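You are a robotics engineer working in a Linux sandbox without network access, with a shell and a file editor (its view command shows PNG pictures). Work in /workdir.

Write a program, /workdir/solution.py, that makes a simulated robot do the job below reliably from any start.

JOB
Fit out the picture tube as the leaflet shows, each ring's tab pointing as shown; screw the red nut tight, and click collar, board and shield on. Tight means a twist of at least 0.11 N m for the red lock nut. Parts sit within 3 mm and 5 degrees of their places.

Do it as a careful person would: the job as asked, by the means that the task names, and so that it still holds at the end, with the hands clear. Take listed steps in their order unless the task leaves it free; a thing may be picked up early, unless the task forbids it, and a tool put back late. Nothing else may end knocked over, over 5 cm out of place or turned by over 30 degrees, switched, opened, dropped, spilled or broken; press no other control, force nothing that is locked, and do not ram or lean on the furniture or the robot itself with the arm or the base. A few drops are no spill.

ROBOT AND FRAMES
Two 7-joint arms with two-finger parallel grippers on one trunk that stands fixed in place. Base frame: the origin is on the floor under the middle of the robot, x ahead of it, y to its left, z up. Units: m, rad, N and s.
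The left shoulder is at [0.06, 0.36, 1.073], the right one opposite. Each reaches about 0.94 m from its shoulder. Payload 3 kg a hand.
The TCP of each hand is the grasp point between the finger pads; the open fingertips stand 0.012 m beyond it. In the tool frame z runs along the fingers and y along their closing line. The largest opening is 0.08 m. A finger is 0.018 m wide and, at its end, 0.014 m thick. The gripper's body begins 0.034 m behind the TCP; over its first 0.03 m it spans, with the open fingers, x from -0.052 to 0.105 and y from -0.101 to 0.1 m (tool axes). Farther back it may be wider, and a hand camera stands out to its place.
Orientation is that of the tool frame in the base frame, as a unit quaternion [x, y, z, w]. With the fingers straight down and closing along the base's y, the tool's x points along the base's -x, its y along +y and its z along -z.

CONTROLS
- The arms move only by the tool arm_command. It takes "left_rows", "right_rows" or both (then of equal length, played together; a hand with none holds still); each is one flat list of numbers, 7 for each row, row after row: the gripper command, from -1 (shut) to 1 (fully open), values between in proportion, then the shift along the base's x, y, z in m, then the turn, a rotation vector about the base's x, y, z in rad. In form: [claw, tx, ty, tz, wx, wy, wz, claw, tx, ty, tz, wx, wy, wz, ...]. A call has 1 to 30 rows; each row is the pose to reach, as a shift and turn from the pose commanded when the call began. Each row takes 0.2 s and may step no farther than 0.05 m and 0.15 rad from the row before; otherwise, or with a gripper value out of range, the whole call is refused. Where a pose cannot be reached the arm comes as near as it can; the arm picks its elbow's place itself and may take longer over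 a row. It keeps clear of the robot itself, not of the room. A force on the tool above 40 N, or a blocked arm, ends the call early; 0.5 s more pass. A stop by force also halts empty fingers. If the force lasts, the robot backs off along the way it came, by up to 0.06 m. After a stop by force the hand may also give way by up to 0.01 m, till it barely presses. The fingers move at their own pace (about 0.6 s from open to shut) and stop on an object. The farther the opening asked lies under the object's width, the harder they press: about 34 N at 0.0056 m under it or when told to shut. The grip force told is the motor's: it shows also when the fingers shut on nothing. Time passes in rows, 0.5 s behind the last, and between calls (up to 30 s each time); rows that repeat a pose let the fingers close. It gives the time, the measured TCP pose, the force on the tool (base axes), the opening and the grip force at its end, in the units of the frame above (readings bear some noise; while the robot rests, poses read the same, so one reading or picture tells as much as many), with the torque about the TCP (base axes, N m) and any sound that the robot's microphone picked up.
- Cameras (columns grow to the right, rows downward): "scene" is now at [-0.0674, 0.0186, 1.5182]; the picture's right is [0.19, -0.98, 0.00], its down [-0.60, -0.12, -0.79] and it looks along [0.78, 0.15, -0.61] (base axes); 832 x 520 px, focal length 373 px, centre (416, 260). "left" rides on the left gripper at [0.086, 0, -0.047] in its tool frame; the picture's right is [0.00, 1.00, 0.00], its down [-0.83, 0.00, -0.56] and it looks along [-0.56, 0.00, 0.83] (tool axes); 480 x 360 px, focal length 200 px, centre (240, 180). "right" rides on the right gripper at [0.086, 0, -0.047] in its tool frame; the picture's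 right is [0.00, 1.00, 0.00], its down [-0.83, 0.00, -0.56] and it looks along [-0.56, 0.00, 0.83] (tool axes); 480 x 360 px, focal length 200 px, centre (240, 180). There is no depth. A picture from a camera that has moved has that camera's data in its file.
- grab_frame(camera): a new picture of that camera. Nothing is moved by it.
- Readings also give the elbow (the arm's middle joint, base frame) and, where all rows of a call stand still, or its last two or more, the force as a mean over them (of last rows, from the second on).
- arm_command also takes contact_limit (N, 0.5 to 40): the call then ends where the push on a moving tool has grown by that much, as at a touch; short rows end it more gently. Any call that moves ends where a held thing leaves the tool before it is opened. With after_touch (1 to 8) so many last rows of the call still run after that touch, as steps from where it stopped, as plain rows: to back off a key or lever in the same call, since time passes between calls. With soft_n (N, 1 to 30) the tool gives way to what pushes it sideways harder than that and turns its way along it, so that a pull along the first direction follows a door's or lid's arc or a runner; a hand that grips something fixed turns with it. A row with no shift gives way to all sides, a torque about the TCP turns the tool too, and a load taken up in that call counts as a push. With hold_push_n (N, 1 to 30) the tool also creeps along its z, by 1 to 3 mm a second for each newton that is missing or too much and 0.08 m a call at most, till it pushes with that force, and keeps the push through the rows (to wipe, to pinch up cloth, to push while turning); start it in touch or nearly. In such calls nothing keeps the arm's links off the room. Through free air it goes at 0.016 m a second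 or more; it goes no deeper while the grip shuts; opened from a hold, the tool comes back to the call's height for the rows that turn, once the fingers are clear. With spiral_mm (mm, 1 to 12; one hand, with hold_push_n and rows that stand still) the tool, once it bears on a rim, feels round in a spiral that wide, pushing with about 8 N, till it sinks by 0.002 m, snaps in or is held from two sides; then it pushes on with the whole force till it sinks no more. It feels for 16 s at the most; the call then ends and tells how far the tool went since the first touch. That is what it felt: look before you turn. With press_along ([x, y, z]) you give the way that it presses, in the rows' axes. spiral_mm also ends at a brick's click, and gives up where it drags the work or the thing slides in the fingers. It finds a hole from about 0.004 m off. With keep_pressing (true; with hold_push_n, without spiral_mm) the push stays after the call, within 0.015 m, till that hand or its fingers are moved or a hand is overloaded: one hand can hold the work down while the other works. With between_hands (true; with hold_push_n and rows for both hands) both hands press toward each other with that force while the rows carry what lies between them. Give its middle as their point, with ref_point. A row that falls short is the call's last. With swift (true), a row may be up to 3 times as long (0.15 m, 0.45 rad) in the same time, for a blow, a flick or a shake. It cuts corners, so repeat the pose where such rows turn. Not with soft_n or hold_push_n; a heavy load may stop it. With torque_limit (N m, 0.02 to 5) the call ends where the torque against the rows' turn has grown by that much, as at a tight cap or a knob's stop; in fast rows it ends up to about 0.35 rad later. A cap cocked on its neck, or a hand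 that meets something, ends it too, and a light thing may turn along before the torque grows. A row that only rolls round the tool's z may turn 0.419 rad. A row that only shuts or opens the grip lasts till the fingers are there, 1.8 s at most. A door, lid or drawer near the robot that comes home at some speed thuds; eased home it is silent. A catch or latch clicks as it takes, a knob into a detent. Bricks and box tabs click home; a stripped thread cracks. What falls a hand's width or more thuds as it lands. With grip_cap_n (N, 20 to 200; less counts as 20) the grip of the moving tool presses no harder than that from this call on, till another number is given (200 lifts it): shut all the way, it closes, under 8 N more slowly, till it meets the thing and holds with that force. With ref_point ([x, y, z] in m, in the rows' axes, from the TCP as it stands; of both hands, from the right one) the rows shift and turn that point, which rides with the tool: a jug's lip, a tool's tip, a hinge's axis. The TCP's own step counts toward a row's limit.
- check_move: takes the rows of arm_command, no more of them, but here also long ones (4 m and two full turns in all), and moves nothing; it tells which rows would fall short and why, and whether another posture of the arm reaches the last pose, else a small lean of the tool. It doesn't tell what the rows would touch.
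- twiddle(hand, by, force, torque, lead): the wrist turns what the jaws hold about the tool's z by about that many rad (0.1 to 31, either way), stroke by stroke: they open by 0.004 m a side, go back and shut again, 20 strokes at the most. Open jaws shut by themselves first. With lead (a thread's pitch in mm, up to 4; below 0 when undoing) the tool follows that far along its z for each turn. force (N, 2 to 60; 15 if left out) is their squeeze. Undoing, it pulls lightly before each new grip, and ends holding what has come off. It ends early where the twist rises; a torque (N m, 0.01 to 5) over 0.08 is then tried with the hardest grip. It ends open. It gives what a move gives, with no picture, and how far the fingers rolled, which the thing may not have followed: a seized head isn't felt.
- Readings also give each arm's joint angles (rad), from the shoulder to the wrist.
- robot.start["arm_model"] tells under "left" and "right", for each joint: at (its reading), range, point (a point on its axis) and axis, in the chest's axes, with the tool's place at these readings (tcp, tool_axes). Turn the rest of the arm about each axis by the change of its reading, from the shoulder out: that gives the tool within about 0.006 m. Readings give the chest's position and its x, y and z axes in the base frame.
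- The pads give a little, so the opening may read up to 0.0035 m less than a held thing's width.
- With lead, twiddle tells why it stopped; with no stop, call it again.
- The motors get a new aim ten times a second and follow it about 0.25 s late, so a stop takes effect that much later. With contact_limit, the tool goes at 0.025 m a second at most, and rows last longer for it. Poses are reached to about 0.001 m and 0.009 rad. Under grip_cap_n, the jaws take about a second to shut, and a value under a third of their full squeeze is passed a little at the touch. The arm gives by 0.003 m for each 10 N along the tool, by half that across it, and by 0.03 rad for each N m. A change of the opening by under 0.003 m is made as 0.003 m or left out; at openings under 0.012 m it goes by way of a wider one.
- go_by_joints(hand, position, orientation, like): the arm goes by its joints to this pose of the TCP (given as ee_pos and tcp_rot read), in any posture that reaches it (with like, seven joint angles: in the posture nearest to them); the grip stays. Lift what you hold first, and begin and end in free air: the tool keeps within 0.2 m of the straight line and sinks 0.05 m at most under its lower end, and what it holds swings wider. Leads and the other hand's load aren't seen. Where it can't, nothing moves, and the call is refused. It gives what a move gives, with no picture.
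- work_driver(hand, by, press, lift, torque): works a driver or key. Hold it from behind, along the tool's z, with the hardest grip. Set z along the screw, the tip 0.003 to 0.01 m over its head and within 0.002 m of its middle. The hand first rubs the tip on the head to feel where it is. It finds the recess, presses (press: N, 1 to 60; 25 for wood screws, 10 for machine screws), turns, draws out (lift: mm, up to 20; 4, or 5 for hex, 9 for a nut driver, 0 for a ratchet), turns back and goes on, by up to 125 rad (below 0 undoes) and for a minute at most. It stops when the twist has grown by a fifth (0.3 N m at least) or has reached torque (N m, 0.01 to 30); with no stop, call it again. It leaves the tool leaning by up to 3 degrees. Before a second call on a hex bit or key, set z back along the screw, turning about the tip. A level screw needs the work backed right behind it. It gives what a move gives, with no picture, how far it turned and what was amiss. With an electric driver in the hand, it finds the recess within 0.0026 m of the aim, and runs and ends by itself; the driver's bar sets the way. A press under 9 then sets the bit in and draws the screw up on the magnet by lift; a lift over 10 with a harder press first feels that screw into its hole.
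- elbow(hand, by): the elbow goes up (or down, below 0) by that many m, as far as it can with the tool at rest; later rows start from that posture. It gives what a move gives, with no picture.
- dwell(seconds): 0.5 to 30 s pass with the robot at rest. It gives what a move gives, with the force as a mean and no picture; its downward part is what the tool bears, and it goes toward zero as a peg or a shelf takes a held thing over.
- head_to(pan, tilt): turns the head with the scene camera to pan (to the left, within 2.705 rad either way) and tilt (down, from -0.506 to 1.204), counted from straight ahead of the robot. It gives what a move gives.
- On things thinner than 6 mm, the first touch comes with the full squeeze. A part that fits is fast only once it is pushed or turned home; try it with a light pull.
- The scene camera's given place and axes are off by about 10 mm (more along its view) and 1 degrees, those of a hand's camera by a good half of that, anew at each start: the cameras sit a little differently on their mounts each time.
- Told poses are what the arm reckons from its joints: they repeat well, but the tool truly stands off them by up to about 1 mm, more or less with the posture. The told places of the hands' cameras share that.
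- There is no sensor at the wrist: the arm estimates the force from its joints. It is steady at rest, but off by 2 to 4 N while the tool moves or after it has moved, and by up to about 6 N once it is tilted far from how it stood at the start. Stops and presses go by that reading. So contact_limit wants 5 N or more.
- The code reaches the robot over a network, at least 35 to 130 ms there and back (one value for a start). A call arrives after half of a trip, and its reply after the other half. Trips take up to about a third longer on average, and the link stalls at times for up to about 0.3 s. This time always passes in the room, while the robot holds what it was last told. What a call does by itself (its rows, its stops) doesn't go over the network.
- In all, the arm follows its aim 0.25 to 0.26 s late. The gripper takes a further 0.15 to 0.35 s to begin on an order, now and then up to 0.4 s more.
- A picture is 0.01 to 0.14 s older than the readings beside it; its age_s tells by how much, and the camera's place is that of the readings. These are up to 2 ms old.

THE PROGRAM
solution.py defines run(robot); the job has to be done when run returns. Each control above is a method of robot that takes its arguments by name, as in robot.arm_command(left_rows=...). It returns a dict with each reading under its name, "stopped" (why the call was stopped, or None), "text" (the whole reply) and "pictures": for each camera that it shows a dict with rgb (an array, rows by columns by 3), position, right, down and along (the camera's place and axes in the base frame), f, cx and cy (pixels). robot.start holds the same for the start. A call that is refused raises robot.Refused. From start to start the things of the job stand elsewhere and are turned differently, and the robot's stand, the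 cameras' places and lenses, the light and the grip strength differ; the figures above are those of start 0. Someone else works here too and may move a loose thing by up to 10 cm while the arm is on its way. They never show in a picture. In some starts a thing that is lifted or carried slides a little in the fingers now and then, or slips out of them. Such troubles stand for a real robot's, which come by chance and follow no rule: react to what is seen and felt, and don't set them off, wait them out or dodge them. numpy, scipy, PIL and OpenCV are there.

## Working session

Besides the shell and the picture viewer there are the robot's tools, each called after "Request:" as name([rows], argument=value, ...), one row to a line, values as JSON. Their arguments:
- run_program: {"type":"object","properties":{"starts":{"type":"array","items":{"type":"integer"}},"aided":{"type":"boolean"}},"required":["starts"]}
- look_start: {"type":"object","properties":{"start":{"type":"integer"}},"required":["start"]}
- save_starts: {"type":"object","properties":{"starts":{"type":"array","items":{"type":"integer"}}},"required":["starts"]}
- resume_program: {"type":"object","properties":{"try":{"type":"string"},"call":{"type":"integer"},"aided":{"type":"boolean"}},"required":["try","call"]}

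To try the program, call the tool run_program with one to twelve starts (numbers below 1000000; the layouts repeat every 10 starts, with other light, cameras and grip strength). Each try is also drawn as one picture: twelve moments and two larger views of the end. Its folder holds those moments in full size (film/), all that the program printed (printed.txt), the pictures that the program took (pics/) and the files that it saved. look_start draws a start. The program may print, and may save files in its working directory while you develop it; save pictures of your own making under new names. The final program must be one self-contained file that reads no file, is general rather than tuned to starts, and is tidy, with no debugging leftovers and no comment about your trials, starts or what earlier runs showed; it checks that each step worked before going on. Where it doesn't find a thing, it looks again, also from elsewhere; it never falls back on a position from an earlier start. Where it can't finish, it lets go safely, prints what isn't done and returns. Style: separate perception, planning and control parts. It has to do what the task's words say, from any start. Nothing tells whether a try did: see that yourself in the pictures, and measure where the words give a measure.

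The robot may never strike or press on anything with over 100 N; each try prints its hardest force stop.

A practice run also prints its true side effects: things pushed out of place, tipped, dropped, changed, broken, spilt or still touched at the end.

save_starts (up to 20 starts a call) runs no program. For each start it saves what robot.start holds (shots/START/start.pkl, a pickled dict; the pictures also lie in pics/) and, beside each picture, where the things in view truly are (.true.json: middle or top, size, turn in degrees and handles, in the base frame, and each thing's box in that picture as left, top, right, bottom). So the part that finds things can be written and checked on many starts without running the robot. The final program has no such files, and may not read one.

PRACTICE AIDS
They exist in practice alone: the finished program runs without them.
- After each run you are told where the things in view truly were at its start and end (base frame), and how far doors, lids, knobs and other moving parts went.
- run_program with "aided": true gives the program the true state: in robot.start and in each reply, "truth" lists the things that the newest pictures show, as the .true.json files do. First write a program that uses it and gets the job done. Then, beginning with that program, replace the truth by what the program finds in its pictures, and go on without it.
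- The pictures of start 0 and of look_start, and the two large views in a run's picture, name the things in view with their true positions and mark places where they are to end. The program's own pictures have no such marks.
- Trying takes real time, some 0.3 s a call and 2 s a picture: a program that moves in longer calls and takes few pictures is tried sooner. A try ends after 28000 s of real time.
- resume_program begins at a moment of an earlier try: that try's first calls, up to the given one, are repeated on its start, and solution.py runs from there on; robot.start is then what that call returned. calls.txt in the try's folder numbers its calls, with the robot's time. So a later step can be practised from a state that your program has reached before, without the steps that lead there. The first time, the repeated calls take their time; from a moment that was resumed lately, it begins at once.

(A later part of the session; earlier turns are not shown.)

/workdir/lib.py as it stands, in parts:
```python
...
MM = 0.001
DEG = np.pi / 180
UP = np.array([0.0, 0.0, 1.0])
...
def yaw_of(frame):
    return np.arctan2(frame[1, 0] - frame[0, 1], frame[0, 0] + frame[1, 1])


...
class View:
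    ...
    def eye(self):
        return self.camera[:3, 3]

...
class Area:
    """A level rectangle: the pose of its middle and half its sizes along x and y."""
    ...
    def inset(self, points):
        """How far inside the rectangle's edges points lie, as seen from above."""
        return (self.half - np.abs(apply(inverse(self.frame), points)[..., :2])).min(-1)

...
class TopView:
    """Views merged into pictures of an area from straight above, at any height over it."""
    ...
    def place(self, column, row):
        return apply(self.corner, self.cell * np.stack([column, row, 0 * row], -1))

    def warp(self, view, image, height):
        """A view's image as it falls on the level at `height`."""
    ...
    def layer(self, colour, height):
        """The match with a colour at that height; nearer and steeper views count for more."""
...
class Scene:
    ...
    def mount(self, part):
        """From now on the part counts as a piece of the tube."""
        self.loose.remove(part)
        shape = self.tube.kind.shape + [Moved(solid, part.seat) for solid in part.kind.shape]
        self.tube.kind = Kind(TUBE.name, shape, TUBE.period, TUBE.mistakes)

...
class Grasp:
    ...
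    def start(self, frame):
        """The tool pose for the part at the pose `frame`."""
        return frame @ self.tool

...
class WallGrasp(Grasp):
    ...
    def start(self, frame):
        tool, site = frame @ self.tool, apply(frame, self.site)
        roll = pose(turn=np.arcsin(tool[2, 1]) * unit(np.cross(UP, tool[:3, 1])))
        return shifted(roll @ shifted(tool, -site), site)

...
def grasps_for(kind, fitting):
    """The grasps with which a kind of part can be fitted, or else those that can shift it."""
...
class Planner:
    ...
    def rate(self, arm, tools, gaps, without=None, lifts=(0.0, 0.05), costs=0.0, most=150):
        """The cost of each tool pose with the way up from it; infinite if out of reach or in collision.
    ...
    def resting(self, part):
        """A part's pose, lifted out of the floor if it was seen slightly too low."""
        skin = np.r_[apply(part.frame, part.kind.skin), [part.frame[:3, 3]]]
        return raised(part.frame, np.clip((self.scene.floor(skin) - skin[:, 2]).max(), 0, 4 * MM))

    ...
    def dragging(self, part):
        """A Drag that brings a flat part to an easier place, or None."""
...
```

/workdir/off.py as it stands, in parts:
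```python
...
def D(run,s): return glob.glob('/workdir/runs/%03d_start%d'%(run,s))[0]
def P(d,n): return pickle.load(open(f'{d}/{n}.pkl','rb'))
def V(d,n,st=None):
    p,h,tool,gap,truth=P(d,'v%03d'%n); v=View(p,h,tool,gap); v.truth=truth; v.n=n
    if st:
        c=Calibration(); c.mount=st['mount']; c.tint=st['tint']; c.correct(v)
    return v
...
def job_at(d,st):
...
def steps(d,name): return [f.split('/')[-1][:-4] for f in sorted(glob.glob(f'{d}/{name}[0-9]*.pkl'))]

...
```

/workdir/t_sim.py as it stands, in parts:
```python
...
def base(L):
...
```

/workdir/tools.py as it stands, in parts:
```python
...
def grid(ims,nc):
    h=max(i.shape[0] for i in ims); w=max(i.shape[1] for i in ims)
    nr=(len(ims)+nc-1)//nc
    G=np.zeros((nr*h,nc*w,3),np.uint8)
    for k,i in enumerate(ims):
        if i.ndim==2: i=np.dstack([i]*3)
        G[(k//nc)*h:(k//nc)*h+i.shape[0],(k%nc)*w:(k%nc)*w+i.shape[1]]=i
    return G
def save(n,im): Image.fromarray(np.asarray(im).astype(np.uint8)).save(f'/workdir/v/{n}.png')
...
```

```bash
cd /workdir && cat src/70_job.py
```

```text
# ======================================================================================
# The job
# ======================================================================================

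# Rounds of first views: the hand's turn outward, its lean, and how far ahead it goes.
FIRST_GLANCES = (((35, 25, 0.0), (0, 15, 0.06), (-35, 0, 0.03)),
                 ((-25, 25, 0.0), (15, 30, 0.04), (40, 0, 0.04)),
                 ((20, 10, -0.04), (0, 25, -0.02), (-20, 10, -0.04)))
# Where the cameras look in a survey: a point of the table (before its back edge, left of its
# middle), the turn of the view from the arm's direction, and its pitch from straight down.
STATIONS = {"right": ((0.36, -0.46, -40, 9), (0.26, -0.40, 10, 34), (0.40, -0.30, 40, 5), (0.29, -0.18, -10, 24)),
            "left": ((0.22, -0.02, 10, 24), (0.38, 0.02, -40, 5), (0.20, 0.21, -10, 34), (0.37, 0.26, 45, 9))}
NUT_TORQUE = 0.22  # N m: twice what counts as tight, too little to drag the rings round


class Job:
    """Fits the parts one by one, and looks before and after each step."""

    def __init__(self, robot):
        self.link = Link(robot)
        self.arms = [Arm(self.link, hand) for hand in HANDS]
        self.calibration = Calibration()
        self.scene = self.planner = None

    # Getting about and looking

    def look(self, arm):
        view = arm.view()
        self.calibration.correct(view)
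        return view

    def untwist(self, arm):
        joints = self.planner.untwisted(arm)
        if joints is not None:
            with contextlib.suppress(Failed):
                arm.take_posture(joints)

    def pass_to(self, arm, tool):
        """Takes an arm to a tool pose; an empty one goes in stages, between which its elbow is brought back up."""
        way = self.planner.way(arm, tool)
        if arm.load is not None:
            arm.travel(way)
            return
        self.untwist(arm)
        for stage in np.array_split(np.array(way), len(way) // 15 + 1):
            arm.travel(stage)
            self.untwist(arm)

    def go(self, arm, tool):
        """Takes an arm to a tool pose, with the other one out of the way."""
        for other in self.arms:
            if other is not arm:
                self.park(other)
        self.pass_to(arm, tool)

    def park(self, arm):
        """Swings an arm back to its own side, and then draws it in."""
        if not arm.parked:
            rest = self.planner.rest_pose(arm)
            self.pass_to(arm, shifted(rest, (0.13, 0, 0)))
            arm.move(rest)
            arm.parked = True

    def look_at(self, arm, point, distance, turn, pitch):
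        """A view of a point, in a list that is empty if the arm cannot get one."""
        tool = self.planner.viewpoint(arm, point, distance, arm.chain.bearing(point) + turn * DEG, pitch * DEG)
        if tool is None:
            return []
        try:
            self.go(arm, tool)
        except Failed:
            return []
        return [self.look(arm)]

    def nearest_arm(self, point):
        return min(self.arms, key=lambda arm: norm(point - arm.chain.shoulder))

    def tour(self, turn=0):
        """Views of the whole table."""
        table, views = self.scene.table, []
        for arm in self.arms[::-1]:
            for before, left, bearing, pitch in STATIONS[arm.hand]:
                point = apply(table.frame, np.array([table.half[0] - before, left, 0]))
                views += self.look_at(arm, point, 0.39, bearing + turn, pitch)
        return views

    def get_bearings(self):
        """Turns the hands about where they are till the cameras have shown the table; returns it."""
        calibration, starts = self.calibration, []
        for arm in self.arms:
            calibration.add(arm.view(self.link.robot.start["pictures"][arm.hand]))
            outward = (arm.aim[:3, 3] - arm.chain.shoulder) * [1, 1, 0]
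            starts.append(arm.aim[:3, 3] + 0.015 * UP - max(norm(outward) - 0.52, 0) * unit(outward))
        for glances in FIRST_GLANCES:
            for arm, start, side in zip(self.arms, starts, (1, -1)):
                for turn, lean, ahead in glances:
                    with contextlib.suppress(Failed):
                        arm.move(tool_pose(start + (ahead, 0, 0), side * turn * DEG, (0, lean * DEG)))
                        calibration.add(arm.view())
            table = calibration.solve() and find_table(calibration.views, calibration.points)
            if table:
                return table
        raise Failed("the table does not show in the pictures")

    def survey(self):
        """Finds how the cameras sit, the table, and all that is on it."""
        calibration = self.calibration
        self.scene = Scene(self.get_bearings())
        self.planner = Planner(self.scene, self.arms)
        for turn in (0, 25, -25):
            for view in self.tour(turn):
                calibration.add(view)
            calibration.solve()
            self.scene.table = find_table(calibration.views, calibration.points) or self.scene.table
            find_things(self.scene, self.scene.things, calibration.views, self.scene.table)
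            if not any(thing.lost for thing in self.scene.things):
                break
        if self.scene.tube.lost:
            raise Failed("the tube was not found")
        bodies = self.scene.others()
        leaflet = find_leaflet(calibration.views, calibration.points, self.scene.table, bodies)
        self.scene.fixtures = [leaflet] if leaflet else []
        self.scene.clutter = Clutter(calibration.views, self.scene.table, bodies + self.scene.fixtures)

    def find(self, thing):
        """Looks for a lost thing: on the tube and round its last place first, then all over the table.

        At times the first two are passed over, lest something there be taken for it again and again.
        Returns whether it has turned up in its seat.
        """
        scene, near_neck = self.scene, False
        thing.searches += 1
        if thing.frame is not None:
            place = thing.frame[:3, 3]
            arm, area = self.nearest_arm(place), scene.table.around(place, 0.16)
            near_neck = thing.seat is not None and norm((place - scene.tube.frame[:3, 3])[:2]) < 0.05
            if near_neck and not thing.misses and self.inspect(arm, thing):
                return True
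            if thing.lost and thing.searches % 3:
                review(scene, [view for turn, pitch in ((-35, 15), (35, 25))
                               for view in self.look_at(arm, area.frame[:3, 3], 0.3, turn, pitch)], area)
        for turn in (0, 30, -30):
            if thing.lost:
                review(scene, self.tour(turn), scene.table)
        if thing.lost and thing.seat is not None and self.inspect(self.nearest_arm(scene.tube.frame[:3, 3]), thing):
            return True
        if thing.lost:
            raise Missing(f"the {thing.kind.name} was not found")
        return False

    def gauge_tube(self):
        """Measures the tube closely from three sides."""
        top = apply(self.scene.tube.frame, 0.17 * UP)
        for _ in range(2):
            if self.scene.tube.lost:
                self.find(self.scene.tube)
            views = [view for turn in (60, 0, -60) for view in self.look_at(self.nearest_arm(top), top, 0.19, turn, 34)]
            track_tube(self.scene, views, 3 * MM)
            if not self.scene.tube.lost:
                self.scene.table.frame[2, 3] = self.scene.tube.frame[2, 3]
                return
        raise Failed("the tube does not show where it stood")

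    # Taking and setting down

    def hover(self, arm, part, target, opening):
        """Goes to just over the tool pose `target`, and measures the part from two sides on the way."""
        arm.opening, views = opening, []
        for tool in self.planner.glances(arm, part, target, opening):
            self.go(arm, tool)
            views.append(self.look(arm))
        confirm(self.scene, part, views)

    def approach(self, part, plan_for):
        """Hovers over a part till the pictures bear out the plan that `plan_for` makes; returns that plan."""
        plan, target = None, None
        for _ in range(6):
            if part.lost:
                self.find(part)
            if plan is None or not self.planner.still_good(part, plan):
                plan = plan_for(part)
            if plan is None:
                return None
            wanted = plan.start(self.planner.resting(part))
            if target is not None and close(wanted, target, 12 * MM, 20 * DEG) and not plan.arm.parked:
                return plan
            target = wanted
            self.hover(plan.arm, part, target, plan.opening)
            if part.lost:
                plan = target = None
        raise Failed(f"the {part.kind.name} does not show clearly enough to be taken")

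    def take(self, part, plan):
        """Grips a part from the hover over it, and lifts it."""
        arm, grasp, scene = plan.arm, plan.grasp, self.scene
        frame = self.planner.resting(part)
        target = plan.start(frame)
        tips = apply(target, fingertips(arm.opening))
        room = (tips[:, 2] - scene.floor(tips)).min()
        arm.move(raised(target, 0.025))
        arm.settle(arm.aim)
        by_touch = room < 2.5 * MM
        part.misses.append(grasp)
        touched = arm.sink(target[2, 3], (room + 4 * MM) * by_touch)
        if touched and arm.height > target[2, 3] + 2.5 * MM:
            raise Failed(f"the fingers met something on the way to the {part.kind.name}")
        if touched and by_touch:
            frame = raised(frame, arm.height + room - target[2, 3])
            arm.move(raised(arm.aim, max(room, 0.5 * MM)))
        arm.set_fingers(0)
        if not -5 * MM < arm.gap - grasp.width < 2.5 * MM:
            part.lost = True
            arm.set_fingers(grasp.opening)
            raise Failed(f"the fingers did not close on the {part.kind.name}")
        arm.load, arm.taken_at, part.views = part, arm.aim, []
        arm.grip = squared(inverse(arm.tool) @ frame, grasp, part.kind)
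        arm.move(raised(arm.aim, 0.012), 0.006)
        arm.move(raised(arm.aim, 0.035), 0.02)
        part.misses = []
        self.check_grip(arm, self.look(arm))

    def check_grip(self, arm, view):
        grip = held_pose(self.scene, arm.load, arm.grip, view)
        if grip is not None:
            arm.grip = grip
        arm.load.frame = arm.tool @ arm.grip

    def let_go(self, arm):
        """Opens the fingers a little and lifts the hand off the part."""
        part = arm.load
        part.frame = arm.tool @ arm.grip
        arm.set_fingers(min(arm.gap + 12 * MM, 80 * MM))
        self.back_off(arm)

    def back_off(self, arm):
        arm.move(raised(arm.aim, 0.045), 0.015)

    def set_down(self, arm, goal):
        """Puts the held part down at a free spot."""
        part = arm.load
        self.go(arm, raised(goal, 0.03) @ inverse(arm.grip))
        self.check_grip(arm, self.look(arm))
        arm.move(raised(goal, 0.018) @ inverse(arm.grip))
        arm.sink(arm.aim[2, 3] - 0.018, 0.01)
        arm.move(raised(arm.aim, 0.3 * MM))
        self.let_go(arm)
        part.frame = placed_at(part.frame, np.r_[part.frame[:2, 3], goal[2, 3]])

    def drag(self, part, plan):
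        """Slides a part under the shut fingertips, from the hover over it."""
        arm, start = plan.arm, plan.start(self.planner.resting(part))
        arm.move(raised(start, 0.02))
        arm.set_fingers(0)
        if arm.sink(start[2, 3], 8 * MM) and arm.height < start[2, 3] + 6 * MM:
            site = apply(arm.aim @ inverse(plan.press), np.zeros(3))
            shares = np.linspace(0, 1, np.clip(int(norm(plan.shift) / (5 * MM)), 8, 25) + 1)
            arm.press(8, [plan.tool(site, share) for share in (0, 0, *shares, 1, 1)])
            part.frame = shifted(part.frame, plan.shift)
        part.lost, part.views = True, []
        self.back_off(arm)

    def carry_off(self, part, plan):
        if isinstance(plan, Drag):
            self.drag(part, plan)
        else:
            self.take(part, plan)
            self.set_down(plan.arm, plan.goal)

    def clear(self, part):
        """Takes away what lies on a part."""
        for _ in range(4):
            for other in self.scene.burdens(part)[:1]:
                plan = self.approach(other, lambda other: self.planner.shifting(other, part))
                if plan:
                    self.carry_off(other, plan)

    def bring_near(self, part):
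        """Shifts a part till an arm can take it straight to its seat; returns that plan, with the arm over the part."""
        for _ in range(6):
            plan = self.approach(part, self.planner.next_move)
            if plan is None:
                break
            if plan.fits:
                return plan
            self.carry_off(part, plan)
        part.lost = True
        raise Failed(f"the {part.kind.name} is out of reach")

    def lay_ready(self, part):
        """Brings a part within reach ahead of its turn."""
        if part.lost or not self.planner.fitting(part):
            self.bring_near(part)

    # Fitting

    def line_up(self, arm, turn):
        """Holds the part over its seat, turned by the pose `turn`; returns the tool pose at which to let go."""
        part, planner = arm.load, self.planner
        goal = self.scene.seat_of(part) @ turn
        height = planner.hover_height(part.kind, goal)
        self.go(arm, raised(goal, height) @ inverse(planner.carried(part, arm.grip)))
        view = self.look(arm)
        self.check_grip(arm, view)
        track_tube(self.scene, [view], 1 * MM)
        if self.scene.tube.lost:
            raise Failed("the tube does not show where it stood")
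        goal, tool = self.scene.seat_of(part) @ turn, inverse(planner.carried(part, arm.grip))
        release = planner.release_pose(part.kind, goal, tool)
        if not planner.feasible(arm, release):
            raise Failed(f"the {part.kind.name} sits badly in the fingers")
        arm.settle(raised(goal, height - 5 * MM) @ tool)
        return release

    def put_on(self, arm, release):
        """Lowers the held part over the neck, and pushes if it is to click; returns whether it went on."""
        kind, level = arm.load.kind, release[2, 3]

        def stuck():
            arm.sink(level, 0 if kind in THIN else 4 * MM)
            return kind is not COIL and arm.height > level + LATEST_TOUCH.get(kind, 5 * MM)
        if stuck():
            arm.press(15 if kind in CLICKING else 8, spiral_mm=4)
            if kind not in CLICKING:
                return not stuck()
        if kind not in CLICKING:
            return True
        if not self.link.fast:
            arm.press(29)
        return self.link.fast or arm.height < level + 5 * MM

    def press_home(self, arm):
        """Lets go of a part that slides in the fingers instead of clicking, and pushes on its top."""
        part = arm.load
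        part.frame = placed_at(arm.tool @ arm.grip, np.r_[(arm.tool @ arm.grip)[:2, 3], self.scene.seat_of(part)[2, 3]])
        yaw, lean = yaw_and_lean(arm.aim)
        top = part.frame[:3, 3] + UP * FLAT_TOPS.get(part.kind, part.kind.height)
        tool = shifted(press_pose(yaw, np.round(lean, 1)), top)
        arm.set_fingers(arm.gap + 12 * MM)
        arm.settle(raised(tool, 0.012))
        arm.set_fingers(PAST_NECK if part.kind is COLLAR else 0)
        arm.sink(tool[2, 3], 4 * MM)
        arm.press(30)
        self.back_off(arm)

    def bring(self, part):
        """Takes a part from where it lies to its seat; returns the arm that did it."""
        self.clear(part)
        plan = self.bring_near(part)
        turn = upright((0, 0, 0), yaw_of(inverse(self.scene.seat_of(part)) @ plan.goal))
        self.take(part, plan)
        for _ in range(3):
            if self.put_on(plan.arm, self.line_up(plan.arm, turn)):
                if part.kind in CLICKING and not self.link.fast:
                    self.press_home(plan.arm)
                else:
                    self.let_go(plan.arm)
                return plan.arm
            self.back_off(plan.arm)
        raise Failed(f"the {part.kind.name} does not go on")

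    def turn_tab(self, ring):
        """Sweeps the tab of a ring on the sleeve to its place, step by step; returns the arm that did it."""
        seat = self.scene.seat_of(ring)
        off = wrap(yaw_of(ring.frame) - yaw_of(seat))
        for left in np.linspace(off, 0, int(abs(off) / (22 * DEG)) + 2)[1:]:
            arm, tool = self.planner.pinch(ring, seat @ upright((0, 0, 0), left))
            arm.opening = PINCH_OPENING
            self.go(arm, raised(tool, 0.05))
            arm.settle(raised(tool, 0.03))
            blocked = arm.sink(tool[2, 3])
            if not blocked:
                arm.set_fingers(0)
                arm.set_fingers(20 * MM)
            self.back_off(arm)
            if blocked:
                break
        return arm

    def centre(self, coil):
        """Slides the coil to the middle of the tube's base; returns the arm that did it."""
        plan = self.planner.centring(coil)
        plan.arm.opening = plan.opening
        self.go(plan.arm, raised(plan.start(coil.frame), 0.045))
        self.drag(coil, plan)
        return plan.arm

    def tighten(self, nut):
        """Screws the nut down the sleeve till it is tight; returns the arm that did it."""
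        arm, tool = self.planner.wrench(nut)
        arm.opening = 52 * MM
        self.go(arm, raised(tool, 0.045))
        track_tube(self.scene, [self.look(arm)], 1 * MM)
        tool = placed_at(tool, np.r_[self.scene.tube.frame[:2, 3], tool[2, 3]])
        arm.settle(raised(tool, 0.035))
        if arm.sink(tool[2, 3]):
            raise Failed("the fingers did not get round the nut")
        if not any(arm.twist(14, NUT_TORQUE) for _ in range(3)):
            raise Failed("the nut does not get tight")
        self.back_off(arm)
        return arm

    def inspect(self, arm, part):
        """Looks where a part has ended up on the tube; returns whether that is its place.

        At first it has to be well within what is allowed; after some mending, just within will do.
        """
        scene, seat, views = self.scene, part.seat, [self.look(arm)]
        if part.kind.period == np.pi and part.frame is not None and part.frame[:3, 0] @ scene.seat_of(part)[:3, 0] < 0:
            seat = seat @ upright((0, 0, 0), np.pi)
        limit = min(0.6 + 0.1 * part.inspections, 1.0)
        part.inspections += 1
        for turn in (-45, 45, None):
            goal = scene.tube.frame @ seat
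            frame = fitted_pose(scene, part, goal, views)
            track_tube(scene, views, 1.5 * MM, [Body(part.kind, goal if frame is None else frame)])
            off = np.inf if frame is None or scene.tube.lost else misfit(part, frame, scene.tube.frame @ seat)
            if turn is None or off < 0.8 * limit:
                break
            views += self.look_at(arm, goal[:3, 3], 0.12 + 1.5 * part.kind.radius, turn, 40)
        part.lost = frame is None
        if frame is not None:
            part.frame, part.views = frame, views
        return off < limit

    def work_on(self, part):
        """Fits a part, or mends how it sits; returns the arm that is over it afterwards."""
        height = self.scene.height_on_neck(part)
        if part.kind is COIL and height < 5 * MM:
            return self.centre(part)
        if part.kind in RINGS and height < DOWN:
            return self.turn_tab(part)
        if part.kind is SPACER and height < DOWN:
            return self.nearest_arm(part.frame[:3, 3])
        if part.kind is NUT:
            if height > 9 * MM and not self.link.fast:
                self.bring(part)
            return self.tighten(part)
        return self.bring(part)

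    def attempt(self, part):
        """One try to get a part into its place."""
        if part.kind in CLICKING and self.link.fast:
            return
        if self.scene.tube.lost:
            self.gauge_tube()
        if part.lost and not self.link.fast and self.find(part) and part.kind not in (NUT, *CLICKING):
            return
        arm = self.work_on(part)
        if part.kind in CLICKING and not self.link.fast:
            part.lost = True
            raise Failed(f"the {part.kind.name} does not click")
        if part.kind not in CLICKING and not self.inspect(arm, part):
            raise Failed(f"the {part.kind.name} is not in its place")

    def recover(self):
        """Frees the hands after a step that failed; a part that is caught on the neck is left there."""
        for arm in self.arms:
            if not arm.parked:
                caught = arm.follow(line(arm.aim, raised(arm.aim, 0.04), 0.004), contact_limit=15)
                if caught and arm.load is not None:
                    arm.load.frame = arm.tool @ arm.grip
                    if self.scene.height_on_neck(arm.load) < 0.03:
                        arm.load.lost = True
                        self.let_go(arm)
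            if arm.load is not None:
                self.set_down(arm, self.planner.spot_for_load(arm))

    def persist(self, step, part, tries):
        """Tries a step till it works; returns the last trouble if it never does."""
        last = None
        for _ in range(tries):
            try:
                if last:
                    self.recover()
                return step(part)
            except TROUBLES as trouble:
                last = trouble
                if isinstance(trouble, Missing):
                    break
        with contextlib.suppress(*TROUBLES):
            self.recover()
        return last

    def run(self):
        self.survey()
        self.gauge_tube()
        board = next(part for part in self.scene.parts if part.kind is BOARD)
        for part in self.scene.parts:
            self.link.fast = False
            trouble = self.persist(self.attempt, part, 8)
            if trouble:
                raise trouble
            self.scene.mount(part)
            if part.kind in (COIL, YOKE):  # while the neck is bare, the hands get past it more easily
                self.persist(self.lay_ready, board, 2)

    def withdraw(self):
        """Lets go of anything that is still held, once it is borne, and takes the hands away."""
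        for arm in self.arms:
            with contextlib.suppress(*TROUBLES):
                if arm.load is not None:
                    arm.sink(self.scene.table.level)
                    self.let_go(arm)
                if self.planner:
                    self.park(arm)


def run(robot):
    job = Job(robot)
    try:
        job.run()
    except TROUBLES as trouble:
        left = [part.kind for part in job.scene.loose] if job.scene else [kind for kind, _ in LEAFLET]
        print(f"Stopped: {trouble}. Not fitted: {', '.join(kind.name for kind in left)}.")
    job.withdraw()
```

```bash
cd /workdir && cat src/40_scene.py src/42_tracking.py src/50_kinematics.py; cat topv.py; cat x.py | head -40
```

```text
class Part(Body):
    """A thing of the job.  `views` holds the views taken of it where it now lies."""

    def __init__(self, kind, seat=None):
        super().__init__(kind, None)
        self.seat, self.lost, self.views = seat, True, []
        self.misses, self.searches, self.inspections = [], 0, 0


class Scene:
    """What is known of the table and of all that is on it."""

    def __init__(self, table):
        self.table, self.clutter, self.fixtures = table, None, []
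        self.tube, self.stands = Part(TUBE), [Part(kind) for kind in STANDS]
        self.parts = [Part(kind, seat) for kind, seat in LEAFLET]
        self.loose = list(self.parts)

    @property
    def things(self):
        return [self.tube, *self.loose, *self.stands]

    def others(self, *without):
        return [thing for thing in self.things if thing.frame is not None and thing not in without]

    def seat_of(self, part):
        return self.tube.frame @ part.seat

    def height_on_neck(self, part):
        """How far over its seat a part sits round the neck; infinite if it is elsewhere."""
        offset = part.frame[:3, 3] - self.seat_of(part)[:3, 3]
        return offset[2] if norm(offset[:2]) < 8 * MM else np.inf

    def burdens(self, part):
        """The loose parts that lie on a part or against it, not those that it lies on."""
        found = []
        for other in self.loose:
            if other is not part and other.frame is not None:
                skin = apply(other.frame, other.kind.skin)
                touching = apply(inverse(part.frame), skin[part.distance(skin, 0.01) < 3 * MM])
                if len(touching) and touching[:, 2].mean() > MM and other.frame[2, 3] > part.frame[2, 3] - 3 * MM:
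                    found.append(other)
        return found

    def mount(self, part):
        """From now on the part counts as a piece of the tube."""
        self.loose.remove(part)
        shape = self.tube.kind.shape + [Moved(solid, part.seat) for solid in part.kind.shape]
        self.tube.kind = Kind(TUBE.name, shape, TUBE.period, TUBE.mistakes)

    def off_plates(self, points):
        """How far points lie beside the nearest plate of a stand, as seen from above; negative over one."""
        plates = [Area(stand.frame, stand.kind.shape[0].high[:2]) for stand in self.stands if stand.frame is not None]
        return np.min([np.ones(len(points)), *(-plate.inset(points) for plate in plates)], 0)

    def floor(self, points):
        """The level of the table or of a stand's plate under each point."""
        return self.table.level + PLATE * (self.off_plates(points) < MM)

    def distance(self, points, without=None, reach=0.1):
        """The distance of points from all but the floor; beyond `reach`, a lower bound of it.

        Walls are assumed behind the table and a little beyond its ends.  Till the things on it
        are mapped, the whole table counts as covered.
        """
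        local = apply(inverse(self.table.frame), points)
        distances = np.minimum(self.table.half[0] - local[:, 0], self.table.half[1] + 0.23 - np.abs(local[:, 1]))
        if self.clutter is None:
            return np.minimum(distances, np.maximum(local[:, 2] - 0.24, -self.table.inset(points)))
        bodies = [Body(POSTS.get(thing.kind, thing.kind), thing.frame) for thing in self.others(without)]
        bodies += [Body(BULGE, self.tube.frame), *self.fixtures]
        return np.min([distances, self.clutter.distance(points), *(body.distance(points, reach) for body in bodies)], 0)


SEARCH_ORDER = [kind.name for kind in (TUBE, COIL, YOKE, BOARD, *RINGS, NUT, SPACER, COLLAR, *STANDS, SHIELD)]


def find_things(scene, things, views, area):
    """Searches an area for some lost things, the plainest first."""
    for name in SEARCH_ORDER:
        wanted = [thing for thing in things if thing.lost and thing.kind.name == name]
        if wanted:
            kind, known = wanted[0].kind, [thing for thing in scene.things if not thing.lost]
            taken = [thing for thing in known
                     if COIL not in (kind, thing.kind) and (kind in STANDS) == (thing.kind in STANDS)]
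            for thing, fit in zip(wanted, search(kind, views, area, known, taken, len(wanted))):
                thing.frame, thing.views, thing.lost = fit.frame, list(fit.views), False


def review(scene, views, area):
    """Checks that the things in an area show at their places, and searches it for those that do not."""
    for thing in scene.others():
        if area.inset(thing.frame[:3, 3]) > 0:
            near = best_views(views, thing.frame[:3, 3], 2)
            doubt = [MM, MM, MM, 0.2 * DEG, 0.2 * DEG, 0.5 * DEG]
            if near and not Fit(thing.kind, near, thing.frame, doubt, others=scene.others(thing), search=False).good:
                thing.lost = True
    if views:
        find_things(scene, scene.things, views, area)


def confirm(scene, part, views):
    """Measures a loose part anew in close views; it counts as lost if it is not where it was."""
    kind = SHINY.get(part.kind, part.kind) if np.isfinite(scene.height_on_neck(part)) else part.kind
    options = dict(others=scene.others(part), turned=kind in (YOKE, *RINGS))
    fit = measure(kind, views, part.frame, 4 * MM, **options)
    moved = norm(fit.frame[:3, 3] - part.frame[:3, 3])
    part.lost = not fit.good or moved > (25 if fit.merit > PLAIN else 12) * MM
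    if not part.lost:
        part.views = views + part.views[:3] * bool(moved < 5 * MM)
        whole = measure(kind, part.views, fit.frame, 1.5 * MM, **options)
        part.frame = (whole if whole.support > 0.8 * fit.support else fit).frame


def level_axes(tool, point):
    """A pose at `point` with y along the hand's closing line and x level."""
    across = unit(np.cross(tool[:3, 1], UP))
    frame = pose(point)
    frame[:3, :3] = np.c_[across, tool[:3, 1], np.cross(across, tool[:3, 1])]
    return frame


def held_pose(scene, part, grip, view):
    """The pose of a held part in the tool frame, or None if it does not show there."""
    pivot = level_axes(view.tool, apply(view.tool, 7 * MM * UP))
    spin = 1 if part.kind.period else 0.01
    doubts = {"firm": [1 * MM, 0.3 * MM, 0.5 * MM, 0.7 * DEG, 2 * DEG, 2 * DEG * spin],
              "slid": [4 * MM, 0.5 * MM, 4 * MM, 1.5 * DEG, 12 * DEG, 5 * DEG * spin]}
    if part.kind is COIL:
        doubts["firm"][3:], doubts["slid"][3:] = np.array([(6, 2, 3), (12, 8, 6)]) * DEG
    kind = SHINY.get(part.kind, part.kind)
    firm, slid = (Fit(kind, [view], view.tool @ grip, doubt, pivot, scene.others(part)) for doubt in doubts.values())
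    fit = slid if slid.support > 0.6 and slid.merit - 0.02 * slid.surprise ** 2 > firm.merit + 0.12 else firm
    return inverse(view.tool) @ fit.frame if fit.good else None


def track_tube(scene, views, slack, hidden_by=()):
    """Measures the tube anew where it stands; it counts as lost if it is not there."""
    doubt = [slack, slack, slack if slack > 2 * MM else 0.05 * MM, 0.02 * DEG, 0.02 * DEG, 5 * slack]
    fit = Fit(scene.tube.kind, views, scene.tube.frame, doubt, others=[*scene.others(scene.tube), *hidden_by], search=slack > 2 * MM)
    scene.tube.lost = fit.merit < 0.75
    if not scene.tube.lost:
        scene.tube.frame = fit.frame


def fitted_pose(scene, part, goal, views):
    """Where a part that was brought to the tube has ended up, or None if it is not on the tube."""
    kind, others = part.kind, scene.others(part)

    def fit(guess, side, rise, tilt, turn, favour=0.0):
        found = Fit(kind, views, guess, [side, side, rise, tilt, tilt, turn if kind.period else 0.1 * DEG], others=others)
        found.good &= kind is COIL or found.frame[2, 3] > goal[2, 3] - 4 * MM
        return found.merit + found.good + favour, found
    play = 3 * MM if kind in (COIL, SHIELD) else 0.8 * MM
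    lean = min(10 * DEG, 8 * MM / kind.radius) if kind in (COIL, BOARD, SHIELD) else 1 * DEG
    fits = [fit(goal, play / 2, 1.5 * MM, 0.7 * DEG, 5 * DEG, 0.1)]
    fits += [fit(raised(goal, height), play, 5 * MM, lean, 15 * DEG) for height in (8 * MM, 20 * MM, 34 * MM)]
    if kind in THIN:  # it may hang askew on the sleeve's top
        fits.append(fit(raised(goal, THREAD_START - part.seat[2, 3]), 2 * MM, 2 * MM, 15 * DEG, 15 * DEG, -0.1))
    if kind in RINGS:  # its tab may point anywhere
        turned = turned_to_mark(kind, max(fits, key=lambda pair: pair[0])[1].frame, views, others)
        fits.append(fit(turned, play / 2, 1.5 * MM, 0.7 * DEG, 5 * DEG))
    best = max(fits, key=lambda pair: pair[0])[1]
    return best.frame if best.good else None


def misfit(part, frame, goal):
    """How far a part is from its place; 1 is about as much as is allowed."""
    step = step_between(goal, frame)
    aside = norm(step[:2]) if part.kind is COIL else 0  # the neck centres all the others
    turn = abs(wrap(step[5], part.kind.period)) if part.kind.period else 0
    return max(aside / (2.7 * MM), abs(step[2]) / (4.5 * MM), norm(step[3:5]) / (6 * DEG), turn / (4.7 * DEG))


# ======================================================================================
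# Planning
# ======================================================================================

def hand_spheres():
    """Spheres that fill the hand and wrist: x, y, z, radius (tool frame) and the finger they ride on."""
    spheres = [(0, 0, z, radius, 0) for z, radius in ((-135, 52), (-170, 52), (-203, 60), (-237, 58))]
    spheres += [(87, 0, -49, 22, 0), (78, 0, -76, 18, 0), (50, 0, -90, 16, 0), (0, 68, -122, 25, 0), (0, -68, -122, 25, 0)]
    spheres += [(-44, y, z, 9, 0) for y in (-11, 11) for z in (-52, -73)] + [(-30, 0, -56, 12, 0)]
    for y in np.linspace(-96, 96, 17):
        spheres += [(x, y, -40, 6, 0) for x in (-14, 0, 14)]
    for y in np.linspace(-86, 86, 9):
        spheres += [(x * side, y, z, 17, 0) for x, z in ((10, -58), (16, -83)) for side in (-1, 1)]
    for side in (-1, 1):
        spheres += [(x, side * y, z, 0, side) for x in (-9, 0, 9) for y in (0, 7, 14) for z in (FINGERTIP / MM, 3)]
        spheres += [(0, side * 10, -6, 10, side), (0, side * 14, -16, 12, side), (0, side * 15, -27, 12, side)]
    return np.array(spheres) * [MM, MM, MM, MM, 1]


class Chain:
    """The kinematics and the bulk of one arm, with its elbow up."""

    HAND = hand_spheres()
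    # Spheres of the forearm: how far back from the wrist, how far to the inner side, radius.
    FOREARM = np.array([(0, 0, 56), (0, 40, 56), (0, 76, 56), (45, 90, 42), (90, 85, 40), (135, 68, 42),
                        (180, 35, 55), (230, 0, 62), (290, 0, 62)]) * MM
    RADII = np.r_[HAND[:, 3], FOREARM[:, 2], 0.11]
    FREE = [0, 1, 3, 4, 5, 6]

    def __init__(self, model, chest):
        self.at, self.anchors = np.array(model["at"]), apply(chest, np.array(model["point"]))
        self.axes = unit(np.array(model["axis"])) @ chest[:3, :3].T
        self.tool = chest @ pose(model["tcp"], Rotation.from_matrix(np.transpose(model["tool_axes"])).as_rotvec())
        self.shoulder = self.anchors[0]
        self.inward = -np.sign(model["point"][0][1])
        self.low, self.high = np.array(model["range"]).T + [[0.2], [-0.2]]
        self.low[3], self.low[5] = 0.62, 0.3  # short of the stretched elbow and the straight wrist

    def forward(self, joints):
        """Tool poses, and points on and directions of the joint axes, for rows of joint angles."""
        moved, anchors, axes = np.eye(4)[None], [], []
        for anchor, axis, angles in zip(self.anchors, self.axes, (joints - self.at).T):
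            turn = np.tile(np.eye(4), (len(joints), 1, 1))
            turn[:, :3, :3] = Rotation.from_rotvec(np.outer(angles, axis)).as_matrix()
            turn[:, :3, 3] = anchor - turn[:, :3, :3] @ anchor
            moved = moved @ turn
            anchors.append(moved[:, :3, :3] @ anchor + moved[:, :3, 3])
            axes.append(moved[:, :3, :3] @ axis)
        return moved @ self.tool, np.stack(anchors, 1), np.stack(axes, 1)

    def bearing(self, points):
        return np.arctan2(points[..., 1] - self.shoulder[1], points[..., 0] - self.shoulder[0])

    def solve(self, tools):
        """Joint angles for tool poses, and how awkward they are (infinite where out of reach)."""
        joints = np.tile([0.0, 0.4, 0.0, 1.4, 0.0, 1.2, 0.0], (len(tools), 1))
        joints[:, 0] = self.bearing(tools[:, :3, 3] - 0.2 * tools[:, :3, 2]) * self.axes[0, 2]
        now, _, axes = self.forward(joints)
        roll = now[:, :3, :3].transpose(0, 2, 1) @ tools[:, :3, :3]
        joints[:, 6] = np.arctan2(roll[:, 1, 0] - roll[:, 0, 1], roll[:, 0, 0] + roll[:, 1, 1])
        joints[:, 6] *= (axes[:, 6] * now[:, :3, 2]).sum(1)
        for _ in range(10):
            now, anchors, axes = self.forward(joints)
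            turn = Rotation.from_matrix(tools[:, :3, :3] @ now[:, :3, :3].transpose(0, 2, 1)).as_rotvec()
            miss = np.c_[tools[:, :3, 3] - now[:, :3, 3], 0.3 * turn]
            slopes = np.dstack([np.cross(axes, now[:, None, :3, 3] - anchors), 0.3 * axes])[:, self.FREE]
            step = np.linalg.solve(slopes @ slopes.transpose(0, 2, 1) + 2e-5 * np.eye(6), slopes @ miss[..., None])[..., 0]
            joints[:, self.FREE] += step / np.maximum(np.abs(step).max(1, keepdims=True) / 0.6, 1)
            joints[:, 3] = np.maximum(joints[:, 3], self.low[3] - 0.05)
        middle = (self.low[6] + self.high[6]) / 2
        joints[:, 6] = middle + wrap(joints[:, 6] - middle)
        room = np.minimum(joints - self.low, self.high - joints)
        strain = (np.maximum(1 - room / 0.45, 0) ** 2).sum(1)
        return joints, np.where((norm(miss) < MM) & (room.min(1) > 0), strain, np.inf)

    def spheres(self, joints, gaps):
        """The middles of the spheres with the RADII, for rows of joint angles and finger gaps."""
        tools, anchors, axes = self.forward(joints)
        hand = self.HAND[:, :3] + np.multiply.outer(np.broadcast_to(gaps, len(joints)) / 2, np.outer(self.HAND[:, 4], (0, 1, 0)))
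        hand = hand @ tools[:, :3, :3].transpose(0, 2, 1) + tools[:, None, :3, 3]
        back = axes[:, 4] * np.sign((axes[:, 4] * (anchors[:, 3] - anchors[:, 4])).sum(1, keepdims=True))
        forearm = anchors[:, None, 4] + self.FOREARM[:, :2] @ np.stack([back, self.inward * axes[:, 5]], 1)
        return np.concatenate([hand, forearm, anchors[:, None, 3]], 1)


from off import *
def topv(j,marks=(),sc_=700):
    sc=j.scene; xs=np.arange(0.40,1.05,1/sc_); ys=np.arange(0.70,-0.6,-1/sc_)
    Y,X=np.meshgrid(ys,xs[::-1]); im=np.full(X.shape+(3,),255,np.uint8); pts=np.stack([X,Y,0*X+sc.table.level],-1).reshape(-1,3)
    im[(sc.table.inset(pts)>0).reshape(X.shape)]=(225,200,160); im[(sc.floor(pts)>sc.table.level+MM).reshape(X.shape)]=(235,235,220)
    for h,c in ((0.004,170),(0.012,150),(0.018,120),(0.05,80),(0.12,30)):
        im[(sc.distance(pts+h*UP,None,0.01)<0.0005).reshape(X.shape)]=c
    im=im.copy()
    for p,col in marks: cv2.circle(im,(int((0.70-p[1])*sc_),int((1.05-p[0])*sc_)),3,col,-1)
    for a in j.arms:
        s=a.chain.shoulder
        cv2.circle(im,(int((0.70-s[1])*sc_),int((1.05-s[0])*sc_)),int(0.79*sc_),(0,0,255),1)
    return im
from off import *
from topv import topv
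import t_sim
d=D(33,67); print(steps(d,'find_things')); 
st=P(d,'find_things030')[0]; j=job_at(d,st); ims=[]
for j in (j,t_sim.base(7)):
    sc=j.scene
    if sc.parts[0] in sc.loose: sc.mount(sc.parts[0])
    part=sc.parts[10]; pl=j.planner; print(part.frame[:3,3],yaw_of(part.frame)/DEG,tilt_of(part.frame)/DEG, [(b.frame[:3,3],b.kind.shape[0].low,b.kind.shape[0].high) for b in sc.fixtures])
    for arm in j.arms:
        g,c=pl.free_spots(arm,part); fr=pl.resting(part); G=grasps_for(part.kind,False)
        r=pl.rate(arm,[x.start(fr) for x in G],[x.opening for x in G],part,costs=[x.cost for x in G],most=1200)
        print(arm.hand,'spots',len(g)//12,'grasps',np.isfinite(r).sum(),'transfers',len(pl._transfers(arm,part,g,False,c)),pl.dragging(part))
    sc0=sc
    import topv as T
    xs=np.arange(0.2,1.1,1/600); ys=np.arange(0.3,-0.9,-1/600); Y,X=np.meshgrid(ys,xs[::-1]); im=np.full(X.shape+(3,),255,np.uint8); pts=np.stack([X,Y,0*X+sc.table.level],-1).reshape(-1,3)
    im[(sc.table.inset(pts)>0).reshape(X.shape)]=(225,200,160); im[(sc.floor(pts)>sc.table.level+MM).reshape(X.shape)]=(235,235,220)
    for h,c in ((0.004,170),(0.012,150),(0.018,120),(0.05,80),(0.12,30)): im[(sc.distance(pts+h*UP,None,0.01)<0.0005).reshape(X.shape)]=c
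    ims.append(im)
save('a',grid(ims,2))
```

```bash
cd /workdir && cat > x.py <<'E'
from off import *
import t_sim
d=D(33,67)
st=P(d,'find_things030')[0]; j=job_at(d,st); j2=t_sim.base(7)
def rep(j,tag):
    sc=j.scene
    part=sc.parts[10]; pl=j.planner
    arm=j.arms[1]; fr=pl.resting(part); G=grasps_for(part.kind,False)
    r=pl.rate(arm,[x.start(fr) for x in G],[x.opening for x in G],part,costs=[x.cost for x in G],most=1200)
    dr=pl.dragging(part)
    print(tag,arm.hand,'grasps',np.isfinite(r).sum(),'drag',dr and dr.cost)
for jj in (j,j2):
    sc=jj.scene
    if sc.parts[0] in sc.loose: sc.mount(sc.parts[0])
    print('table',sc.table.frame[:3,3]*1000,yaw_of(sc.table.frame)/DEG,sc.table.half*1000,'board',sc.parts[10].frame[:3,3]*1000, 'shoulder',jj.arms[1].chain.shoulder*1000,[ (b.frame[:3,3]*1000, b.frame[:3,2]) for b in sc.fixtures])
rep(j,'67'); rep(j2,'57')
c=j.scene.clutter; j.scene.clutter=j2.scene.clutter; rep(j,'67 w/ clutter57'); j.scene.clutter=c
f=j.scene.fixtures; j.scene.fixtures=[]; rep(j,'67 no leaflet'); j.scene.fixtures=f
class No:
    def distance(s,p): return np.ones(len(p))
j.scene.clutter=No(); rep(j,'67 no clutter'); j.scene.clutter=c
E
OMP_NUM_THREADS=1 python3 x.py
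```

```text
table [ 717.5 -295.   859.5] -45.0 [264.86 551.24] board [ 834.87 -457.43  859.51] shoulder [  60.  -360.  1072.9] [(array([ 533.45, -578.02,  859.29]), array([-0.63,  0.59,  0.5 ]))]
table [ 735.83 -313.06  860.1 ] -44.5 [241.22 551.32] board [ 834.94 -456.63  860.41] shoulder [  60.14 -360.08 1073.1 ] [(array([ 534.86, -576.31,  860.1 ]), array([-0.63,  0.59,  0.51]))]
67 right grasps 0 drag None
57 right grasps 12 drag 0.7471436946634394
67 w/ clutter57 right grasps 12 drag 1.854213997690694
67 no leaflet right grasps 10 drag -1.864827990763374
67 no clutter right grasps 12 drag 1.854213997690694
```

```bash
cd /workdir && cat t_survey.py; cat > x.py <<'E'
from off import *
d=D(33,67)
st,(ns,ar,_)=P(d,steps(d,'find_things')[0]); j=job_at(d,st); views=[V(d,n,st) for n in ns]
t=j.scene.table
A=Area(t.frame,t.half+0.12)
top=TopView(views,A,2.5*MM)
L=top.layer('table',0)
tot=0;w=1e-9
for v in views:
    weight=v.steepness**6/np.float32(v.eye[2]-top.corner[2,3])**4
    tot=tot+top.warp(v,np.float32(v.smooth)*weight[...,None],0) if False else tot+np.dstack([top.warp(v,np.float32(v.smooth[...,k])*weight,0) for k in range(3)]); w=w+top.warp(v,weight,0)
rgb=np.uint8(np.clip(tot/w[...,None],0,1)*255)
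pts=top.place(*np.meshgrid(*map(np.arange,top.size)))
edge=np.abs(t.inset(pts))<1.5*MM
rgb[edge]=(255,0,0)
c=j.scene.clutter
h=np.zeros(pts.shape[:2])
for z in np.arange(0,0.28,0.02): h+=(c.distance((pts+z*UP).reshape(-1,3))<0).reshape(h.shape)
ims=[rgb,np.uint8(np.dstack([L]*3)*255),np.uint8(np.dstack([h*18]*3))]
ims=[np.ascontiguousarray(i.transpose(1,0,2)[::-1,::-1]) for i in ims]
save('a',grid(ims,2))
E
OMP_NUM_THREADS=1 python3 x.py
```

```text
"survey regression: find_things on the survey views of a run"
from off import *
import sys,time
for d in sorted(glob.glob('runs/%s_start*'%sys.argv[1])):
    try: st,(ns,ar,_)=P(d,steps(d,'find_things')[0])
    except Exception: continue
    j=job_at(d,st); sc=j.scene; vs=[V(d,n,st) for n in ns]; t0=time.time(); find_things(sc,sc.things,vs,Area(*ar)); T=[t for v in vs for t in v.truth or []]
    old=P(d,steps(d,'track_tube')[0])[0]['frames']; new=[t.frame for t in [sc.tube,sc.stands[0],*sc.parts]]
    print(d[-11:],'%.0fs'%(time.time()-t0),[t.kind.name for t in sc.things if t.lost],[ (k,round(norm(a[:3,3]-b[:3,3])*1000)) for k,(a,b) in enumerate(zip(old,new)) if a is not None and b is not None and norm(a[:3,3]-b[:3,3])>0.002],flush=True)
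```

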